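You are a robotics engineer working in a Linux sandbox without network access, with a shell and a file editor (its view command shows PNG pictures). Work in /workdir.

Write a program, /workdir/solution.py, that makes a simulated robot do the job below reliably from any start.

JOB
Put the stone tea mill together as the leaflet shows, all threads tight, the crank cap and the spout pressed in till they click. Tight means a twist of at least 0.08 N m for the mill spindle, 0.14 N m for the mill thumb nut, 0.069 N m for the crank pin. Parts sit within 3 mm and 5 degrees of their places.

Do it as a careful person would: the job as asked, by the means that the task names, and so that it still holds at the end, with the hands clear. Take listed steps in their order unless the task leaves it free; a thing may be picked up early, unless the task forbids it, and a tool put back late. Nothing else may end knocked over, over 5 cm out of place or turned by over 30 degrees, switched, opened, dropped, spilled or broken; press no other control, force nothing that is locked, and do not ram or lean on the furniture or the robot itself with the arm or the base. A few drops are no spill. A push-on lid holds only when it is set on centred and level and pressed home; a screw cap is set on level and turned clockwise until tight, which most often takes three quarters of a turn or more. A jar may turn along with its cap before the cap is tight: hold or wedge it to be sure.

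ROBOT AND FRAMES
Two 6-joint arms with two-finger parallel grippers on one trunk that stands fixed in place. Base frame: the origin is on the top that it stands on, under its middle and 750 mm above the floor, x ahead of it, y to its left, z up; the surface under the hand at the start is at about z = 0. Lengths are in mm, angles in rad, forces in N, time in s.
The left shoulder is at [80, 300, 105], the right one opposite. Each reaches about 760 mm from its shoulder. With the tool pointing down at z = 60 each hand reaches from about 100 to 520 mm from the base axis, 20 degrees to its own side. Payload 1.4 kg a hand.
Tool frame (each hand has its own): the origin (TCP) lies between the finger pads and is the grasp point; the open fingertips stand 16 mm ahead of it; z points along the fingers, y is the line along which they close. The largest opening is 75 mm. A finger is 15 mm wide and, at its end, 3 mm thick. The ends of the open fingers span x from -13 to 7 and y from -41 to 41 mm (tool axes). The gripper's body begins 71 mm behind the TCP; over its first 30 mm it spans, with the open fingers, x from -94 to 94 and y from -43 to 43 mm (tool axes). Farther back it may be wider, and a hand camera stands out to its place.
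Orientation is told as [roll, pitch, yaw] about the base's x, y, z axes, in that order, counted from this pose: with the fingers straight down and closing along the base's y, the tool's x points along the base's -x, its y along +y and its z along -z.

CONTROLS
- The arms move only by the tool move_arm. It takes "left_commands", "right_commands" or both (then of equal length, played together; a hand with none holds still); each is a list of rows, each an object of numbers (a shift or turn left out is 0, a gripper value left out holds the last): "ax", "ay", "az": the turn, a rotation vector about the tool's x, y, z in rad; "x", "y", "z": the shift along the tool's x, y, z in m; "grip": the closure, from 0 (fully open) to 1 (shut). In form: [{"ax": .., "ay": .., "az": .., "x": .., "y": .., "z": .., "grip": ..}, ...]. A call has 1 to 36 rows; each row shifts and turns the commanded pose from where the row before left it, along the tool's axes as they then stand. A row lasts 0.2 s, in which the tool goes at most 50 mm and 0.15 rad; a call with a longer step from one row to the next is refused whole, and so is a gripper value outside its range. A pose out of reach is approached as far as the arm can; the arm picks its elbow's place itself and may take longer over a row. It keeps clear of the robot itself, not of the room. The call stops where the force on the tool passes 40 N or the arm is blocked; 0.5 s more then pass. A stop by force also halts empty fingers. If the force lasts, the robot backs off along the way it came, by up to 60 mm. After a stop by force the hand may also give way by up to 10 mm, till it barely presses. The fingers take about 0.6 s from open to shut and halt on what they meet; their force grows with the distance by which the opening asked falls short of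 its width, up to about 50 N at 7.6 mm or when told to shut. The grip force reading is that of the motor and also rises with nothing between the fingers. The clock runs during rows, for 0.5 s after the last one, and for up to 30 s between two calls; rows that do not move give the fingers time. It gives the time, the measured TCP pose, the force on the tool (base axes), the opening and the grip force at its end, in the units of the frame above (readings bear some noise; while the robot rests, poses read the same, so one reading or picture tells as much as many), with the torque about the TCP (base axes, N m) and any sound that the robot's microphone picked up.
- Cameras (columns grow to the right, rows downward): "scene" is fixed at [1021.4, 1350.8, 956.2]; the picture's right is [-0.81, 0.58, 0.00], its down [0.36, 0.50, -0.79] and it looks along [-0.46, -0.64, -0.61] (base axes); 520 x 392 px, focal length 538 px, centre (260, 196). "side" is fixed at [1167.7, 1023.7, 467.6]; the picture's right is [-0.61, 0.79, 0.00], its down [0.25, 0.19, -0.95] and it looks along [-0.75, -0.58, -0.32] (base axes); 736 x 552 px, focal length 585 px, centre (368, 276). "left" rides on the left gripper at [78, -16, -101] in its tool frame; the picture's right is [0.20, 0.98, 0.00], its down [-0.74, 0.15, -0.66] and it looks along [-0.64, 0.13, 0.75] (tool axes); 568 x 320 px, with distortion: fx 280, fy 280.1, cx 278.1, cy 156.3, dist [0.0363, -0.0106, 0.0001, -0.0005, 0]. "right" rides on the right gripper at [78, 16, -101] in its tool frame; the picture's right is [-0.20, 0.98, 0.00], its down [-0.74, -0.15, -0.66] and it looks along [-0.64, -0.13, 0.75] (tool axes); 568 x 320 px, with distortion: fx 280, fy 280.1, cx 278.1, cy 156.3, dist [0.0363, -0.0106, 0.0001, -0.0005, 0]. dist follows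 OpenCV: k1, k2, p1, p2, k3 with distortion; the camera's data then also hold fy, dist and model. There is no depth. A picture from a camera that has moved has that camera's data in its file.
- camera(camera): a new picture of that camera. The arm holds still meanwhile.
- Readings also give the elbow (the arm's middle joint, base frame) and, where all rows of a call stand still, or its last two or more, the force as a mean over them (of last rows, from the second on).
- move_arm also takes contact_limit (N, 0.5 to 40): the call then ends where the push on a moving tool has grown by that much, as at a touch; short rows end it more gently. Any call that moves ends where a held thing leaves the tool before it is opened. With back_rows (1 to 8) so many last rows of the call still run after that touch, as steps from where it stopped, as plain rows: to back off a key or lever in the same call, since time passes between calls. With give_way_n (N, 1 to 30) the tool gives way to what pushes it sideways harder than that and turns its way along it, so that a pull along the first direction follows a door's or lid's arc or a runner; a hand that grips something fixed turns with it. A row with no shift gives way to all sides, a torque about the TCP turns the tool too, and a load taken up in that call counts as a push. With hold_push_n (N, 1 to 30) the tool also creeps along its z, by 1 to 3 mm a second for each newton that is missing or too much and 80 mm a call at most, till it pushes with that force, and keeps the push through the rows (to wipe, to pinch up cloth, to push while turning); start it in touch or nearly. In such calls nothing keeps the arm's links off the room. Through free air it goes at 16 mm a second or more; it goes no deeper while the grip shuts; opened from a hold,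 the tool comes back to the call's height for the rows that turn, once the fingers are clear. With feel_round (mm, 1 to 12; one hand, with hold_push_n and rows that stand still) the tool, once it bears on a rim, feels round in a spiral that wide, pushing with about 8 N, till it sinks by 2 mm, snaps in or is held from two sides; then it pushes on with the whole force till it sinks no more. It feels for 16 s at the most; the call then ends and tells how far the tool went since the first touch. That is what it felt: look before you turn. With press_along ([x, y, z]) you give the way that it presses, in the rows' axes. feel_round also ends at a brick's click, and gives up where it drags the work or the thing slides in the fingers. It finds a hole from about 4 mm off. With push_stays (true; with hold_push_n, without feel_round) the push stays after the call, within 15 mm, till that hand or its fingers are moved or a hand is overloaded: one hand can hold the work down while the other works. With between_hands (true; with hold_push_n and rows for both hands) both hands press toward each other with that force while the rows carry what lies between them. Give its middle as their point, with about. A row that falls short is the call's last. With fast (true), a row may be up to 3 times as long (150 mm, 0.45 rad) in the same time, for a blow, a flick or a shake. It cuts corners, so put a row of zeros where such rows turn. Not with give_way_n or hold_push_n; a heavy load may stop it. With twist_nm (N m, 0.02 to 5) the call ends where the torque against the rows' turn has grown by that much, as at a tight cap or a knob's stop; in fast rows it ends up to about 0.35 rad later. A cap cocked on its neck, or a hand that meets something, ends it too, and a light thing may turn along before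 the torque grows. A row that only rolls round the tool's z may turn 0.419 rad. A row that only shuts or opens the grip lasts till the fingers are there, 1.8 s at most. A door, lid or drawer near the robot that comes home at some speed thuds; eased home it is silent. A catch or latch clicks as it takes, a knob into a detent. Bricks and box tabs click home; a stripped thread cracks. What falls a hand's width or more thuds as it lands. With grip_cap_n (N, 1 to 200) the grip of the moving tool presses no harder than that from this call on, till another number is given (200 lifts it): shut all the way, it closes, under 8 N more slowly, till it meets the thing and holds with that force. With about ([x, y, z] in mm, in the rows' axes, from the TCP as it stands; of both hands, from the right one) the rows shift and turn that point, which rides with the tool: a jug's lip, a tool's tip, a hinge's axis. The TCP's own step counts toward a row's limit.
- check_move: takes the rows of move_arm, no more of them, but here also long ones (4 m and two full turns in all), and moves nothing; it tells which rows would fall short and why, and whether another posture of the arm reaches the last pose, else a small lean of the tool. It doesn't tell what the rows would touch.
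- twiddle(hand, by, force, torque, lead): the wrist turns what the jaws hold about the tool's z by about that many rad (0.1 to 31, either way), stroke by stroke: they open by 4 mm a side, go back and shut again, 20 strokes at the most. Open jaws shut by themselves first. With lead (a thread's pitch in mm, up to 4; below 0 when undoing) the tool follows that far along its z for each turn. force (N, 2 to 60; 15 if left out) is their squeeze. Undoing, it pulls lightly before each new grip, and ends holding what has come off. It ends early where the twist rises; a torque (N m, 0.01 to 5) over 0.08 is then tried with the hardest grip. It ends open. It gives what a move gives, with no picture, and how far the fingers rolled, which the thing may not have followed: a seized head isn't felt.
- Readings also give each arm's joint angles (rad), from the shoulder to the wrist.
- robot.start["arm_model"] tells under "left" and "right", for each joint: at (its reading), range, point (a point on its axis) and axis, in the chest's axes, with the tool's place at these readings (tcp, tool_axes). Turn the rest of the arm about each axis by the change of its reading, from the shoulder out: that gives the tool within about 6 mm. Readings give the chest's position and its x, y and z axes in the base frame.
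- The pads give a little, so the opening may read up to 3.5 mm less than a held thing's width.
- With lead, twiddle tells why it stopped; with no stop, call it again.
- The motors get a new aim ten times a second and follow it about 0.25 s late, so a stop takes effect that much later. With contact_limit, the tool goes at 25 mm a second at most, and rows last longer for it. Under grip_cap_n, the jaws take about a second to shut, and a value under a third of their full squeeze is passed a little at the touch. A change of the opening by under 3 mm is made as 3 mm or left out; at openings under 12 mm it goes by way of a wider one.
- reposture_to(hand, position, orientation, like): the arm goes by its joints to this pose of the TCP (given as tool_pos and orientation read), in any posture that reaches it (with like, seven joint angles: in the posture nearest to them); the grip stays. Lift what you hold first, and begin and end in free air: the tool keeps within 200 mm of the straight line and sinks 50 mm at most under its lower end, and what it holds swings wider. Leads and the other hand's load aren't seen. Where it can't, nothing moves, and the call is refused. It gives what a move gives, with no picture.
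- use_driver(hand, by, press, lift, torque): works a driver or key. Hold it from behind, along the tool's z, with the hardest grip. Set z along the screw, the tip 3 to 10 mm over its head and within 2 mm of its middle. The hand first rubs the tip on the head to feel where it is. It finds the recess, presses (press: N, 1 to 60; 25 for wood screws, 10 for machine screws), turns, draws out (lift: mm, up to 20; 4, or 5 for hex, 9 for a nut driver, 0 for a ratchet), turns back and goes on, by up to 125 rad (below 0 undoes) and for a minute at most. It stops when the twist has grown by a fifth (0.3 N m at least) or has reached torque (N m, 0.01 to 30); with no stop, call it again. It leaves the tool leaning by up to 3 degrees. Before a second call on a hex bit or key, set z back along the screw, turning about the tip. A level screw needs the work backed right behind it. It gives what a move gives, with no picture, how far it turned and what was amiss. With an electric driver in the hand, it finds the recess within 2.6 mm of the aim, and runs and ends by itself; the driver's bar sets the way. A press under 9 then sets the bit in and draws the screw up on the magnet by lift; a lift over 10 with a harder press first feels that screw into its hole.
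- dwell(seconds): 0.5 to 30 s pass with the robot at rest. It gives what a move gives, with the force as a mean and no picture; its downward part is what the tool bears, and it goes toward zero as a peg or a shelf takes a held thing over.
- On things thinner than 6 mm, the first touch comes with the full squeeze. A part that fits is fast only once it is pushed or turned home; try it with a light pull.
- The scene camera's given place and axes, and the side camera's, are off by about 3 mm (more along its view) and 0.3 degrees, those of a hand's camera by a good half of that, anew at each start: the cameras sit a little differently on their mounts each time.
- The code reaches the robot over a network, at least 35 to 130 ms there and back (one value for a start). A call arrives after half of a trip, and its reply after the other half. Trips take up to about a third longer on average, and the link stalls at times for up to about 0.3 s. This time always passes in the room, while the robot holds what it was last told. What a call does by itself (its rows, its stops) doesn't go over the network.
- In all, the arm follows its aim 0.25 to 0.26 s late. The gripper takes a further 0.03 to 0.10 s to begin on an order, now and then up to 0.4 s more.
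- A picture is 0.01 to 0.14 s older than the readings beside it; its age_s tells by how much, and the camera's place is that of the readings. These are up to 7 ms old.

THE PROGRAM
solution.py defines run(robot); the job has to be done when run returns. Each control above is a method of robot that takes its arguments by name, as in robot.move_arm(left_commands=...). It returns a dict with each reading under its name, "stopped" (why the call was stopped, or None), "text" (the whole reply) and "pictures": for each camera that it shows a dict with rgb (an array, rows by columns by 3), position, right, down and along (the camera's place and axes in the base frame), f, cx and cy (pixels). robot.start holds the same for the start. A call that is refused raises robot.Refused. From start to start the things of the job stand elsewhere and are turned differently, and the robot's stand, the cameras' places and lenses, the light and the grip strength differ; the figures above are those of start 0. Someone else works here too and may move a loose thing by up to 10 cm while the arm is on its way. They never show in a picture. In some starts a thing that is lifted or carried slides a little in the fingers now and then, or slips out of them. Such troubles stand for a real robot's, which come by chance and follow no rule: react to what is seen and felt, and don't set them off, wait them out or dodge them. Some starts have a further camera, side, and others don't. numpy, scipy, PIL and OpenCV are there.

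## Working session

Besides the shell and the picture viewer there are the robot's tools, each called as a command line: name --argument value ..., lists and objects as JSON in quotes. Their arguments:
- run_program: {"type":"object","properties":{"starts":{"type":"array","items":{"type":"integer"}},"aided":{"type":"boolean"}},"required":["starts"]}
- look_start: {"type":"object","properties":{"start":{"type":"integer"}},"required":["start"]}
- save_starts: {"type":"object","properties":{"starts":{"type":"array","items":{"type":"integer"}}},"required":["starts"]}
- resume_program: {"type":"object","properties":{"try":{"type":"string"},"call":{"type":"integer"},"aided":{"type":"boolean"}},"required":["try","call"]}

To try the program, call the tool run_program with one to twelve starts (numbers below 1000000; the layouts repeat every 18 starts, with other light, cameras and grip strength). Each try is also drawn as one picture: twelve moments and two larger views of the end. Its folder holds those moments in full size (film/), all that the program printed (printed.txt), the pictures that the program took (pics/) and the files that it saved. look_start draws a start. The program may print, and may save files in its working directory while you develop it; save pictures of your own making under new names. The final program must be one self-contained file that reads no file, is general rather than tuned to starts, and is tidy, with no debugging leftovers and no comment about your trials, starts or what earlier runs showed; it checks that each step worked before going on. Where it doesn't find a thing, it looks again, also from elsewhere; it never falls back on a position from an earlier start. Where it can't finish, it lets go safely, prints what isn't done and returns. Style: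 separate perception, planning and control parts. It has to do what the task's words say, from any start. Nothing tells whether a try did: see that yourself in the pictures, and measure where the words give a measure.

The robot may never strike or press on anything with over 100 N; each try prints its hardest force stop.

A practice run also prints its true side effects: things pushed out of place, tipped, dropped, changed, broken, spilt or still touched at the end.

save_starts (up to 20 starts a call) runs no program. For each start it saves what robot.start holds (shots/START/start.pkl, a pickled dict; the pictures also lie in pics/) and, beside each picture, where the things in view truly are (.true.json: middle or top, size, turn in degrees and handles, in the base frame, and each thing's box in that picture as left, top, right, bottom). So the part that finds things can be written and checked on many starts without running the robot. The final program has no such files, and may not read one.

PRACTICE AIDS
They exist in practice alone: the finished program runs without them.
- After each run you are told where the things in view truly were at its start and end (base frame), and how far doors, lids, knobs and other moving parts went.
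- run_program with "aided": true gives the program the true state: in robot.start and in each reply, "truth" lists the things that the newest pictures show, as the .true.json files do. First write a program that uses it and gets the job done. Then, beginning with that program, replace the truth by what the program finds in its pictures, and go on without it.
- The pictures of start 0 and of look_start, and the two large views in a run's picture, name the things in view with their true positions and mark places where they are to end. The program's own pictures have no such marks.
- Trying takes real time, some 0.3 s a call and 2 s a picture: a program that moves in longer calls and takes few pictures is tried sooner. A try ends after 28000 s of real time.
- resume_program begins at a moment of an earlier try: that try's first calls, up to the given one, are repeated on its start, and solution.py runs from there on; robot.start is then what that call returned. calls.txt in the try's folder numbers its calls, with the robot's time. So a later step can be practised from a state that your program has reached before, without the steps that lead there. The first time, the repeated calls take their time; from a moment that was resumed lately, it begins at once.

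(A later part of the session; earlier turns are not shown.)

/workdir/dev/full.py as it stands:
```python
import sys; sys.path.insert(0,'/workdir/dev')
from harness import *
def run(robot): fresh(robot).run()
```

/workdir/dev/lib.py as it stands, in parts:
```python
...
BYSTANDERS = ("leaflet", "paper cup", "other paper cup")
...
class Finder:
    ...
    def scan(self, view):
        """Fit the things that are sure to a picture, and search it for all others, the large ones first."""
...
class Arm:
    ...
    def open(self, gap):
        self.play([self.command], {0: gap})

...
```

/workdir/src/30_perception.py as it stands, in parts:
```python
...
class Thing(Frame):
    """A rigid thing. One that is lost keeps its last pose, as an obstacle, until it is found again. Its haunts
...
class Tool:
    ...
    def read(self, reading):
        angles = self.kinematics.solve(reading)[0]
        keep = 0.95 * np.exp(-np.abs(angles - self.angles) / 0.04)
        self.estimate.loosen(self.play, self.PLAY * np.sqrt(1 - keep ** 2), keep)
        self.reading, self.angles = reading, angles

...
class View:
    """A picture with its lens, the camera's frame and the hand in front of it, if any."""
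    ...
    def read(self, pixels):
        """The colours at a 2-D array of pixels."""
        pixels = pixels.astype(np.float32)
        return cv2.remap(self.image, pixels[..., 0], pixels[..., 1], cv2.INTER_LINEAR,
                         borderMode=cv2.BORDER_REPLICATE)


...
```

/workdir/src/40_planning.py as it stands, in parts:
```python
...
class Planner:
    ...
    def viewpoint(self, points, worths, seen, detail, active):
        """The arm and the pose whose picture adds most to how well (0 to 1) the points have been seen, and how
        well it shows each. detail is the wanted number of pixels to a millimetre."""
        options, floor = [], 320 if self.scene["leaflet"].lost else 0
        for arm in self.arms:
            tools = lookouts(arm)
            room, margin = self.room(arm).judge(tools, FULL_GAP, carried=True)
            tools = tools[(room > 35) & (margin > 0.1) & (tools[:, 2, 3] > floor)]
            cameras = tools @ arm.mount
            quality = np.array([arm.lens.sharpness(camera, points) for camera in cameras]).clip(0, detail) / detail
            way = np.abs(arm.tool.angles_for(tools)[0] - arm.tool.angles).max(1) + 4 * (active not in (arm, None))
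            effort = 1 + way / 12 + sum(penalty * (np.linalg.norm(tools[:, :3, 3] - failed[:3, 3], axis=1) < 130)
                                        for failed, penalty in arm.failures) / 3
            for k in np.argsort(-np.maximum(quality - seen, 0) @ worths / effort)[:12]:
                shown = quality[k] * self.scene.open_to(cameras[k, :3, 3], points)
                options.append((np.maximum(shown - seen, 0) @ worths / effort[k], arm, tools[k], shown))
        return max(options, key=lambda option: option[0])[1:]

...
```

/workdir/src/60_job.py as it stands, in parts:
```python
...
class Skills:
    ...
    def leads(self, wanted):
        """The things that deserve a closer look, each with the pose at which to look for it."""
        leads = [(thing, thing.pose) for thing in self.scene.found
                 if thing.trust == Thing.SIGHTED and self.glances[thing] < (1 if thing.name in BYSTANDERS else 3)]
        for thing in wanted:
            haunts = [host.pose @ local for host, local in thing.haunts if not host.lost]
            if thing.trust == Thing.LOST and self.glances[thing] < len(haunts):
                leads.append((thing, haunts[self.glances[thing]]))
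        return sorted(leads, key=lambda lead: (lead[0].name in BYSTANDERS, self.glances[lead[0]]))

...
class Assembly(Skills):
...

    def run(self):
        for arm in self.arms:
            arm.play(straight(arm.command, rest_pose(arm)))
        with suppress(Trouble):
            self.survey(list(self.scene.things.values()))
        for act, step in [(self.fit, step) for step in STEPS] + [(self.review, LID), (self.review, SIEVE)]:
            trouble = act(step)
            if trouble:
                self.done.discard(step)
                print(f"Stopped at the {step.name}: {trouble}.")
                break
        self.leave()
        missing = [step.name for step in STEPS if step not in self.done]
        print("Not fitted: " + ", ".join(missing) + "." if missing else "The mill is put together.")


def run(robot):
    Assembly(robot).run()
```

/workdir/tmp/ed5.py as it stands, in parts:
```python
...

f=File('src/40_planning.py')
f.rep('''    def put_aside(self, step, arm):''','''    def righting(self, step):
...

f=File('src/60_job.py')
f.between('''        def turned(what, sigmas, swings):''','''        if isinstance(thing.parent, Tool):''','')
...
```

```bash
cd /workdir && cp -r src tmp/src_018 && python3 - <<'P'
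import sys; sys.path.insert(0,'dev')
def rep(f,a,b):
    s=open(f).read(); assert s.count(a)==1,(f,a,s.count(a)); open(f,'w').write(s.replace(a,b))
rep('src/60_job.py','''    def run(self):
        for arm in self.arms:''','''    def run(self):
        self.finder.scan(View(self.robot.start["pictures"]["scene"], self.overhead))
        for arm in self.arms:''')
rep('src/60_job.py','(1 if thing.name in BYSTANDERS else 3)','(2 if thing.name in BYSTANDERS else 3)')
rep('src/40_planning.py','''320 if self.scene["leaflet"].lost else 0''','''0 if self.scene["leaflet"].trust == Thing.SURE else 320''')
P
./build.sh; cat src/30_perception.py
```

```text
# ======================================================================================================
# Perception
# ======================================================================================================

class Filter:
    """One Gaussian over all that is uncertain: the arms' errors, the cameras' mounts, the things' poses."""

    def __init__(self):
        self.mean, self.cov = np.zeros(0), np.zeros((0, 0))

    def add(self, sigmas):
        block = slice(len(self.mean), len(self.mean) + len(sigmas))
        self.mean, self.cov = np.pad(self.mean, (0, len(sigmas))), np.pad(self.cov, (0, len(sigmas)))
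        self.renew(block, sigmas)
        return block

    def renew(self, block, sigmas, rows=None):
        """Start a block anew, as the given combination of the present errors plus noise."""
        rows = np.zeros((len(sigmas), len(self.mean))) if rows is None else rows
        shared = rows @ self.cov
        self.mean[block] = 0
        self.cov[block, :], self.cov[:, block] = shared, shared.T
        self.cov[block, block] = shared @ rows.T + np.diag(np.square(sigmas))

    def loosen(self, block, sigmas, keep=1.0):
        """Let a block fade by the factor keep and take on noise."""
        keep = np.broadcast_to(keep, len(sigmas))
        self.mean[block] *= keep
        self.cov[block, :] *= keep[:, None]
        self.cov[:, block] *= keep
        self.cov[block, block] += np.diag(np.square(sigmas))


def spread(across, along, tilt, yaw):
    """The sigmas of a pose's six errors."""
    return np.array([across, across, along, tilt, tilt, yaw], float)


class Frame:
    """Something with an uncertain pose, which rides on its parent (None: the table)."""

    def __init__(self, estimate):
        self.estimate, self.block = estimate, estimate.add(np.zeros(6))
        self.parent, self.nominal = None, None

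    @property
    def local(self):
        return self.nominal @ nudge(self.estimate.mean[self.block])

    @property
    def pose(self):
        return self.local if self.parent is None else self.parent.pose @ self.local

    def slopes(self):
        """How the pose moves with each entry of the filter, as twists about the base's origin."""
        rows = np.zeros((6, len(self.estimate.mean))) if self.parent is None else self.parent.slopes()
        rows[:, self.block] += adjoint(self.pose)
        return rows

    def put(self, parent, local, sigmas):
        self.parent, self.nominal = parent, rigid(local)
        self.estimate.renew(self.block, sigmas)

    def hand_to(self, parent, sigmas):
        """Ride on another parent from now on, keeping what is known."""
        here, rows = self.pose, self.slopes() - (0 if parent is None else parent.slopes())
        self.parent, self.nominal = parent, rigid(here if parent is None else inverse(parent.pose) @ here)
        self.estimate.renew(self.block, sigmas, adjoint(inverse(here)) @ rows)

    def loosen(self, sigmas, about=None, twist=None):
        """Allow for a chance move, and make a guessed one, along the own axes or those of a frame given in
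        the parent's."""
        about = np.eye(4) if about is None else inverse(self.local) @ about
        root = adjoint(about) * sigmas
        self.estimate.cov[self.block, self.block] += root @ root.T
        if twist is not None:
            self.nominal = rigid(self.local @ about @ nudge(twist) @ inverse(about))
            self.estimate.mean[self.block] = 0

    def rides_on(self, other):
        """Whether it rides on another frame, or on any of a class of them."""
        return (other in (self.parent, type(self.parent))
                or isinstance(self.parent, Frame) and self.parent.rides_on(other))


class Thing(Frame):
    """A rigid thing. One that is lost keeps its last pose, as an obstacle, until it is found again. Its haunts
    are the places on other things that are made for it, as pairs of a thing and a pose on it. Its rests are the
    ways in which it can lie on the origin, the upright one first. Its anchor is where a hand last had it."""

    LOST, SIGHTED, SURE = range(3)

    def __init__(self, estimate, name, shape):
        super().__init__(estimate)
        self.name, self.shape, self.trust = name, shape, Thing.LOST
        self.anchor, self.haunts = None, []
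        self.corners = np.vstack([solid.corners for solid in shape])
        self.middle, self.size = ball_round(self.corners)
        self.outline = self.corners[ConvexHull(self.corners).vertices]
        self.rests = [np.eye(4)] + [laid(self.corners, np.array(fall) * DEG) for fall in FALLS.get(name, ())[1:]]

    @property
    def known(self):
        return self.nominal is not None and (not isinstance(self.parent, Thing) or self.parent.known)

    @property
    def lost(self):
        return self.trust == Thing.LOST or isinstance(self.parent, Thing) and self.parent.lost

    @property
    def rest(self):
        return max(self.rests, key=lambda rest: rest[2, :3] @ self.pose[2, :3])

    @property
    def fallen(self):
        return self.rest is not self.rests[0]

    def put(self, parent, local, sigmas):
        if isinstance(self.parent, Tool):
            self.anchor = self.pose[:3, 3]
        super().put(parent, local, sigmas)

    def nearness(self, places):
        """How plausible (0 to 1) each place is for it, seeing where a hand last had it."""
        return 1 if self.anchor is None else 1 / (1 + (((places - self.anchor)[..., :2] / 250) ** 2).sum(-1) ** 2)

    def patch(self, rest):
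        """The colour, the middle and the radius of the patch by which it is spotted when it lies in this way."""
        colour, middle, radius = PATCHES[self.name]
        return (colour, middle, radius) if rest is self.rests[0] else (FALLS[self.name][0], self.middle, radius)

    def looks(self, rest):
        """The shape that it shows when it lies in this way."""
        return self.shape if rest is self.rests[0] else LYING_LOOKS.get(self.name, self.shape)

    def stir(self, across, along=0.0, yaw=0.0, swing=0.0):
        """Allow for a chance move on what it lies on, after a guessed swing about the vertical."""
        level = shift(*carry(self.local @ inverse(self.rest), (0, 0, 0)))
        self.loosen(spread(across, along, 0, yaw * (self.name in TURNED or self.fallen)), level, np.r_[[0] * 5, swing])

    def lay(self, frame, across, yaw):
        """Take it to lie at about this pose, by itself."""
        self.put(None, frame, spread(0.3, 0.3, 0.002, 0))
        self.stir(across, 0, yaw)

    def distance(self, points):
        """How far each point lies outside the thing."""
        local = carry(inverse(self.pose), points)
        return np.min([solid.distance(local) for solid in self.shape], 0)


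class Tool:
    """Where a hand truly is: its reading, put right by the joints' offsets, sag and play, and the stand."""

    PLAY = np.array([0.002, 0.0015, 0.0015, 0.0015, 0.002, 0.003])
    parent = None

    def __init__(self, estimate, kinematics, reading):
        self.estimate, self.kinematics = estimate, kinematics
        self.stand = estimate.add(spread(5, 5, 0.008, 0.008))
        self.joints = estimate.add([0.03] * 6 + [0.02] * 3 + [0.006] * 3)
        self.play = estimate.add(self.PLAY)
        self.reading, self.angles = reading, kinematics.solve(reading)[0]
        self.load = 0.0

    def read(self, reading):
        angles = self.kinematics.solve(reading)[0]
        keep = 0.95 * np.exp(-np.abs(angles - self.angles) / 0.04)
        self.estimate.loosen(self.play, self.PLAY * np.sqrt(1 - keep ** 2), keep)
        self.reading, self.angles = reading, angles

    def _layout(self, angles):
        """The joints' twists, and how each joint's error follows from the filter's entries."""
        tool, points, axes = self.kinematics.forward(angles)
        levers = np.cross(tool[:3, 3] - points, -UP)
        sag = np.diag((levers * axes).sum(1) / 400)[:, 1:4]
        return tool, np.c_[np.cross(points, axes), axes].T, np.c_[np.eye(6), sag, sag * self.load]

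    def _error(self, angles):
        tool, _, mix = self._layout(angles)
        mean = self.estimate.mean
        bent = self.kinematics.forward(angles + mix @ mean[self.joints] + mean[self.play])[0]
        base = shift(*self.kinematics.base)
        return base @ nudge(mean[self.stand]) @ inverse(base) @ bent @ inverse(tool)

    @property
    def pose(self):
        return self._error(self.angles) @ self.reading

    def slopes(self):
        _, twists, mix = self._layout(self.angles)
        rows = np.zeros((6, len(self.estimate.mean)))
        rows[:, self.stand] = adjoint(shift(*self.kinematics.base))
        rows[:, self.joints], rows[:, self.play] = twists @ mix, twists
        return rows

    def angles_for(self, true_poses):
        """The true joint angles for many poses, and by how much their readings stay within the ranges."""
        mean, base = self.estimate.mean, shift(*self.kinematics.base)
        angles, stretch = self.kinematics.solve(base @ nudge(-mean[self.stand]) @ inverse(base) @ true_poses)
        readings = angles - mean[self.joints][:6] - np.r_[0, 0.7 * mean[self.joints][6:9], 0, 0]
        return angles, np.minimum(stretch, self.kinematics.margin(readings))

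    def reading_for(self, true_pose, rounds=3):
        """What the readings will be when the hand is truly at this pose."""
        reading = true_pose
        for _ in range(rounds):
            reading = inverse(self._error(self.kinematics.solve(reading)[0])) @ true_pose
        return reading


def picture_pose(picture):
    axes = np.array([picture["right"], picture["down"], picture["along"]], float).T
    return pose(Rotation.from_matrix(axes).as_matrix(), picture["position"])


class View:
    """A picture with its lens, the camera's frame and the hand in front of it, if any."""

    def __init__(self, picture, camera, hand=None):
        self.rgb = picture["rgb"]
        self.image = cv2.GaussianBlur(self.rgb.astype(np.float32), (0, 0), 0.7)
        self.size = np.array(self.rgb.shape[1::-1])
        self.focal = np.array([picture["f"], picture.get("fy", picture["f"])], float)
        self.centre = np.array([picture["cx"], picture["cy"]]) - 0.5
        self.lens = np.array(picture.get("dist", np.zeros(5)), float)
        self.camera, self.hand = camera, hand
        self._gradients = {}

    @cached_property
    def clear(self):
        """Which pixels the hand leaves free."""
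        pixels = np.mgrid[2:self.size[1]:4, 2:self.size[0]:4][::-1]
        hidden = np.zeros(pixels.shape[1:], np.uint8)
        if self.hand:
            mount = self.camera.local
            rays = self.rays(pixels.reshape(2, -1).T) @ mount[:3, :3].T
            hidden[:] = np.isfinite(cast([(self.hand, np.eye(4))], mount[:3, 3], rays)[0]).reshape(hidden.shape)
        return cv2.resize(cv2.dilate(hidden, np.ones((3, 3))), tuple(self.size), interpolation=cv2.INTER_NEAREST) == 0

    def pixels(self, camera, points):
        """Where points of the room show, with the camera at this pose."""
        return self.project((points - camera[:3, 3]) @ camera[:3, :3])

    def covers(self, camera, points, margin=3):
        """Which points of the room lie in the picture and not behind the hand."""
        pixels = self.pixels(camera, points)
        x, y = np.moveaxis(pixels.clip(0, self.size - 1).astype(int), -1, 0)
        return ((points - camera[:3, 3]) @ camera[:3, 2] > 50) & self.inside(pixels, margin) & self.clear[y, x]

    def sharpness(self, camera, points):
        """How many pixels a level millimetre spans at each point, with the camera at this pose; 0 where unseen."""
        rays = points - camera[:3, 3]
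        length = np.linalg.norm(rays, axis=1)
        steepness = np.maximum(-rays[:, 2] / length - 0.3, 0) / 0.7
        return self.focal[0] / length * np.sqrt(steepness) * self.covers(camera, points, 22)

    def gradients(self, level):
        """The colour gradients along x and y of the picture halved so many times."""
        if level not in self._gradients:
            image = self.image
            for _ in range(level):
                image = cv2.pyrDown(image)
            self._gradients[level] = [cv2.Sobel(image, cv2.CV_32F, *order, scale=1 / 8) for order in ((1, 0), (0, 1))]
        return self._gradients[level]

    def project(self, points):
        """The pixels of points given in the camera's frame."""
        x, y = np.moveaxis(points[..., :2] / np.maximum(points[..., 2:], 1.0), -1, 0)
        k1, k2, p1, p2, k3 = self.lens
        r2 = np.minimum(x * x + y * y, 2.5)
        gain = 1 + r2 * (k1 + r2 * (k2 + r2 * k3))
        bent = x * gain + 2 * p1 * x * y + p2 * (r2 + 2 * x * x), y * gain + p1 * (r2 + 2 * y * y) + 2 * p2 * x * y
        return np.stack(bent, -1) * self.focal + self.centre

    def rays(self, pixels):
        """The directions of pixels in the camera's frame."""
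        matrix = np.array([[self.focal[0], 0, self.centre[0]], [0, self.focal[1], self.centre[1]], [0, 0, 1]])
        flat = cv2.undistortPoints(np.array(pixels, float).reshape(-1, 1, 2), matrix, self.lens)[:, 0]
        return np.c_[flat, np.ones(len(flat))]

    def inside(self, pixels, margin=3):
        return ((pixels > margin) & (pixels < self.size - 1 - margin)).all(-1)

    def read(self, pixels):
        """The colours at a 2-D array of pixels."""
        pixels = pixels.astype(np.float32)
        return cv2.remap(self.image, pixels[..., 0], pixels[..., 1], cv2.INTER_LINEAR,
                         borderMode=cv2.BORDER_REPLICATE)


def cast(bodies, eye, rays):
    """For each ray: how far it gets among the (shape, pose) bodies, the colour it meets and the body's number."""
    reach, owner = np.full(len(rays), np.inf), np.full(len(rays), -1)
    colour, squares = np.tile(np.array(TABLE, float), (len(rays), 1)), (rays ** 2).sum(1)
    for number, (shape, frame) in enumerate(bodies):
        local_eye, local_rays = carry(inverse(frame), eye), rays @ frame[:3, :3]
        for solid in shape:
            apart = solid.middle - local_eye
            near = np.flatnonzero(apart @ apart - (local_rays @ apart) ** 2 / squares < solid.size ** 2)
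            if len(near):
                t, met = solid.hit(local_eye, local_rays[near])
                nearer = t < reach[near]
                near = near[nearer]
                reach[near], colour[near], owner[near] = t[nearer], met[nearer], number
    return reach, colour, owner


class Edges:
    """The points at which a shape should show edges in a view, and the step in colour expected at each."""

    def __init__(self, view, camera, shape, frame, bodies, mask=None, spacing=5.0):
        """bodies holds all that stands in the view, the shape too; mask is a body that only hides."""
        eye, to_camera = camera[:3, 3], inverse(camera)
        step = spacing * max(np.linalg.norm(frame[:3, 3] - eye), 100) / view.focal[0]
        step = min(step, max(step / 2, max(solid.size for solid in shape) / 10))
        local_eye = carry(inverse(frame), eye)
        curves = [(*curve, solid.shiny) for solid in shape for curve in solid.curves(local_eye, step)]
        counts = [len(curve[0]) for curve in curves]
        points = carry(frame, np.vstack([curve[0] for curve in curves]))
        seen = carry(to_camera, points)
        pixels = view.project(seen)
        index = np.flatnonzero((seen[:, 2] > 20) & view.inside(pixels))
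        points, pixels = points[index], pixels[index]
        tangents = np.vstack([curve[1] for curve in curves])[index] @ frame[:3, :3].T

        rays = points - eye
        length = np.linalg.norm(rays, axis=1, keepdims=True)
        across = unit(np.cross(rays, tangents))
        aside = across * 1.2 * length / view.focal[0]
        bodies = bodies + ([mask] if mask else [])
        reach, colour, owner = cast(bodies, eye, np.vstack([rays, rays + aside, rays - aside]))
        reach, colour, owner = reach.reshape(3, -1), np.sqrt(colour).reshape(3, -1, 3), owner.reshape(3, -1)
        change = colour[1] - colour[2]
        good = (reach[0] > 1 - 2 / length[:, 0]) & (np.linalg.norm(change, axis=1) > 1)
        if mask:
            good &= (owner != len(bodies) - 1).all(0)

        normals = unit(view.project(carry(to_camera, points + 0.5 * tangents)) - pixels) @ [[0, 1], [-1, 0]]
        scale = ((view.project(carry(to_camera, points + 0.1 * across)) - pixels) * normals).sum(1)[:, None] / 0.1
        pull = across * np.abs(scale)
        self.points, self.pixels, self.normals = points[good], pixels[good], (normals * np.sign(scale))[good]
        self.slopes = np.c_[pull, np.cross(points, pull)][good]
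        self.change = unit(change)[good]
        self.curve = np.repeat(np.arange(len(curves)), counts)[index][good]
        shiny = np.repeat([curve[2] for curve in curves], counts)[index]
        self.doubt = np.maximum(0.5 * shiny, 0.25 * (owner[1] != owner[2]))[good]

    def __len__(self):
        return len(self.pixels)

    def measure(self, view, sigma, offset=(0, 0)):
        """How far along its normal each edge truly lies, and how clearly it shows (0 to 1)."""
        half = np.ceil(min(2.5 * sigma + 1, 10))
        steps = np.arange(-half - 1, half + 1.01, 0.5)
        line = (self.pixels + offset)[:, None] + steps[:, None] * self.normals[:, None]
        along = (self.normals @ [[0, 1], [-1, 0]])[:, None]
        colours = sum(view.read(line + a * along) for a in (-1.2, 0, 1.2)) / 3
        change = colours[:, 2:] - colours[:, :-2]
        agreed, size = np.einsum("nmc,nc->nm", change, self.change), np.linalg.norm(change, axis=2)
        strength = np.maximum(np.where(agreed > 0, (agreed + size) / 2, 0), size * self.doubt[:, None])
        before, middle, after = strength[:, :-2], strength[:, 1:-1], strength[:, 2:]
        peaks = np.where((middle > before) & (middle >= after) & (middle > 3), middle, 0)
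        places = steps[2:-2] + 0.25 * (before - after) / np.minimum(before - 2 * middle + after, -1e-6) * (peaks > 0)
        best = np.arange(len(self)), (np.tanh(peaks / 25) / (1 + (places / (2 * sigma)) ** 2)).argmax(1)
        return places[best], np.tanh(peaks[best] / 15)

    def matched(self, view):
        """Which edges show where they are drawn."""
        misses, clarity = self.measure(view, 0.45)
        return (clarity > 0) & (np.abs(misses) < 0.9)

    def hold(self, matched, moves):
        """The share of matched edges among those that tell against a move, for the mix of moves (columns of
        twists) for which it is least. A mere line or a ring says nothing of a slide or a turn along itself."""
        slopes = self.slopes @ moves / np.linalg.norm(self.slopes[:, :3], axis=1, keepdims=True)
        whole = slopes.T @ slopes + 0.5 * np.eye(slopes.shape[1])
        return np.linalg.eigvals(np.linalg.solve(whole, slopes[matched].T @ slopes[matched])).real.min()

    def information(self, misses, weights):
        """The normal equations for the shape's twist; each curve may lie a little off as a whole."""
        weighted = self.slopes * weights[:, None]
        matrix, vector = weighted.T @ self.slopes, weighted.T @ misses
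        for curve in np.unique(self.curve):
            own = self.curve == curve
            total, slope = weights[own].sum() + 1 / 0.25 ** 2, weighted[own].sum(0)
            matrix -= np.outer(slope, slope) / total
            vector -= slope * (weights[own] @ misses[own]) / total
        return matrix, vector

    def scores(self, view, radius, most=120, level=0):
        """How well the edges match the (halved) picture at each shift of up to radius of its pixels."""
        gradients = view.gradients(level)
        total = np.zeros((2 * radius + 1, 2 * radius + 1), np.float32)
        chosen = np.linspace(0, len(self) - 1, min(most, len(self))).astype(int)
        for i in chosen:
            low = np.round(self.pixels[i] / 2 ** level).astype(int) - radius
            (x0, y0), (x1, y1) = np.maximum(low, 0), np.minimum(low + 2 * radius + 1, gradients[0].shape[1::-1])
            gx, gy = (g[y0:y1, x0:x1] @ self.change[i].astype(np.float32) for g in gradients)
            nx, ny = self.normals[i].tolist()
            across = nx * gx + ny * gy
            strength = np.maximum(across, -self.doubt[i] * across) - np.abs(ny * gx - nx * gy)
            total[y0 - low[1]:y1 - low[1], x0 - low[0]:x1 - low[0]] += np.tanh(np.maximum(strength, 0) / 8)
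        return total / len(chosen)


class Scene:
    """The things on the table, and their fitting to pictures."""

    FLOOR = spread(0.1, 0.1, 0.002, 0.002)

    def __init__(self):
        self.estimate = Filter()
        self.things = {name: Thing(self.estimate, name, shape) for name, shape in SHAPES.items()}
        self["crank"].put(self["runner stone"], np.eye(4), np.zeros(6))
        for name, place in PEGS.items():
            self[name].haunts.append((self["peg board"], shift(*place)))
            self[name].put(*self[name].haunts[0], spread(0.4, 0.1, 0.005, 0))
        for name in ("crank", *PEGS):
            self[name].trust = Thing.SURE

    def __getitem__(self, name):
        return self.things[name]

    @property
    def known(self):
        return [thing for thing in self.things.values() if thing.known]

    @property
    def found(self):
        return [thing for thing in self.things.values() if not thing.lost]

    def family(self, thing):
        """A thing and all that rides on it."""
        return [thing] + [other for other in self.things.values() if other.rides_on(thing) and other.trust]

    @property
    def state(self):
        frames = [(thing, thing.parent, thing.nominal, thing.trust) for thing in self.things.values()]
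        return self.estimate.mean.copy(), self.estimate.cov.copy(), frames

    @state.setter
    def state(self, state):
        self.estimate.mean, self.estimate.cov = state[0].copy(), state[1].copy()
        for thing, *values in state[2]:
            thing.parent, thing.nominal, thing.trust = values

    def in_view(self, view):
        to_camera, things = inverse(view.camera.pose), []
        slopes = view.size / 2 / view.focal
        for thing in self.found:
            seen = carry(to_camera @ thing.pose, thing.middle)
            if np.all(np.abs(seen[:2]) - slopes * seen[2] < thing.size * np.hypot(1, slopes)):
                things.append(thing)
        return things

    def open_to(self, eye, points, but=(), tolerance=25):
        """Which points no thing hides from the eye."""
        rays = points - eye
        reach = cast([(thing.shape, thing.pose) for thing in self.found if thing not in but], eye, rays)[0]
        return reach > 1 - tolerance / np.linalg.norm(rays, axis=1)

    def ground(self, places):
        """The height of what lies at each place, and which thing that is (None: the table)."""
        eye, things = 1e5 * UP, [thing for thing in self.found if not thing.rides_on(Tool)]
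        reach, _, owner = cast([(thing.shape, thing.pose) for thing in things], eye, places * (1, 1, 0) - eye)
        return eye[2] * (1 - np.minimum(reach, 1)), [(things + [None])[number] for number in owner]

    def edges(self, view, things, spacing=5.0):
        camera = view.camera.pose
        bodies = {thing: (thing.looks(thing.rest), thing.pose) for thing in self.in_view(view) + things}
        mask = view.hand and (view.hand, view.camera.parent.pose)
        return {thing: Edges(view, camera, *bodies[thing], list(bodies.values()), mask, spacing) for thing in things}

    def observe(self, view, things, least=0.4, near=False):
        """Fit things to a picture. Return the share of matched edges of those that showed enough of them;
        the estimate takes in only the things whose share is at least as asked. near: they lie within a few
        pixels of where they are drawn."""
        estimate, shares = self.estimate, {}
        prior = estimate.mean.copy()
        edges = {thing: e for thing, e in self.edges(view, things).items() if len(e) >= 12}
        starts = {thing: (np.zeros(2), 2.5) if near else self._first_guess(view, thing, e)
                  for thing, e in edges.items()}
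        while edges:
            cov, found = self._fit(view, edges, starts, prior)
            shares.update(found)
            worst = min(found, key=found.get)
            if found[worst] >= least:
                estimate.cov = cov
                break
            estimate.mean = prior.copy()
            del edges[worst]
        return shares

    def choose(self, view, things, guesses, least):
        """Fit things as they are, and unless that fits well also after each guess at how they moved. A fit's
        share is lessened by its guess's handicap and by how unlikely a shift it took. Keep the best fit if its
        share is at least as asked, and return that share; 1 if the picture doesn't show them."""
        before = best = self.state
        top, block = 0.0, things[0].block
        for handicap, guess in [(0, None), *guesses]:
            if top + handicap < 0.9:
                if guess:
                    guess()
                mean, cov, _ = self.state
                share = np.mean(list(self.observe(view, things, 0).values()) or [0 if guess else 1])
                moved = (self.estimate.mean - mean)[block]
                share -= handicap + 0.02 * np.clip(moved @ np.linalg.pinv(cov[block, block], 1e-9) @ moved - 4, 0, 12)
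                if share > top:
                    top, best = share, self.state
                self.state = before
        if top >= least:
            self.state = best
        return top

    def _first_guess(self, view, thing, edges):
        """A thing's likely shift in the picture, and how many pixels its edges may be off from there."""
        slopes = edges.slopes @ (thing.slopes() - view.camera.slopes())
        sigma = np.sqrt(np.percentile(((slopes @ self.estimate.cov) * slopes).sum(1), 85))
        if sigma < 2:
            return np.zeros(2), max(sigma, 0.8)
        radius = int(min(3 * sigma, 70))
        scores = cv2.GaussianBlur(edges.scores(view, radius), (0, 0), 1.0 if sigma < 8 else 1.5)
        grid = np.mgrid[-radius:radius + 1, -radius:radius + 1]
        scores *= 1 - 0.02 * (grid ** 2).sum(0) / sigma ** 2
        best = np.unravel_index(scores.argmax(), scores.shape)
        return np.array(best[::-1], float) - radius, min(1 + sigma / 5, 3.0)

    def _fit(self, view, edges, starts, prior):
        """An iterated Kalman update. It moves the mean and returns the new covariance and the shares."""
        estimate, things = self.estimate, list(edges)
        rounds = 6 if max(sigma for _, sigma in starts.values()) > 1.5 else 4
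        for step in range(rounds):
            edges = self.edges(view, things) if step else edges
            size, shares = 6 * len(things), {}
            matrix, floor, vector = np.zeros((size, size)), np.zeros((size, size)), np.zeros(size)
            for number, thing in enumerate(things):
                offset, sigma = starts[thing]
                offset, sigma = offset * (step == 0), sigma * (0.45 / sigma) ** (step / (rounds - 1))
                if len(edges[thing]) < 6:
                    shares[thing] = 0.0
                    continue
                misses, clarity = edges[thing].measure(view, sigma, offset)
                weights = clarity / (sigma ** 2 + misses ** 2)
                own = slice(6 * number, 6 * number + 6)
                matrix[own, own], vector[own] = edges[thing].information(misses + edges[thing].normals @ offset,
                                                                         weights)
                root = adjoint(thing.pose) * self.FLOOR
                floor[own, own] = root @ root.T
                shares[thing] = float(np.mean((clarity > 0) & (np.abs(misses) < 0.9)))
            camera = view.camera.slopes()
            rows = np.vstack([thing.slopes() - camera for thing in things])
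            shared = estimate.cov @ rows.T
            gain = shared @ np.linalg.inv(np.eye(size) + matrix @ (rows @ shared + floor))
            estimate.mean = prior + gain @ (vector + matrix @ rows @ (estimate.mean - prior))
        cov = estimate.cov - gain @ matrix @ shared.T
        return (cov + cov.T) / 2, shares
```

```bash
cd /workdir && cat tmp/m1.py; awk 'length>120{print FILENAME": "FNR": "length}' src/*.py
```

```text
import sys; sys.path.insert(0,'/workdir/dev')
from harness import *
from mock import Mock
k=int(sys.argv[1]); d=f'/workdir/tmp/mock_start{k}'; os.system(f'rm -rf {d}'); os.makedirs(d); os.chdir(d); G['dump']=False
m=Mock(k); job=fresh(m); t0=time.time()
job.run(); print(m.verdict(),time.time()-t0)
src/60_job.py: 38: 125
src/60_job.py: 42: 123
src/60_job.py: 110: 121
```

```bash
cd /workdir && (OMP_NUM_THREADS=1 timeout 560 python3 tmp/m1.py 1 > tmp/m1_1.txt 2>&1 &  OMP_NUM_THREADS=1 timeout 560 python3 tmp/m1.py 4 > tmp/m1_4.txt 2>&1; wait); tail -n 20 tmp/m1_1.txt tmp/m1_4.txt
```

```text
==> tmp/m1_1.txt <==
The mill is put together.
([], np.float64(-0.1), 642) 196.80403089523315

==> tmp/m1_4.txt <==
The mill is put together.
([], np.float64(0.0), 807) 303.01942563056946
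```

```bash
cd /workdir && cp dev/full.py solution.py && cp -r src tmp/src_019 && df -h /workdir | tail -1 && ls runs | tail -30
```

```text
/dev/vda        252G   17G   65G  21% /
014_start42
014_start43
014_start44
014_start45
014_start46
014_start47
015_start48
015_start49
015_start50
015_start51
015_start52
015_start53
015_start54
015_start55
015_start56
015_start57
015_start58
015_start59
016_start0
016_start1
016_start12
016_start7
017_start0
017_start1
017_start12
017_start16
017_start2
017_start4
017_start5
017_start7
```

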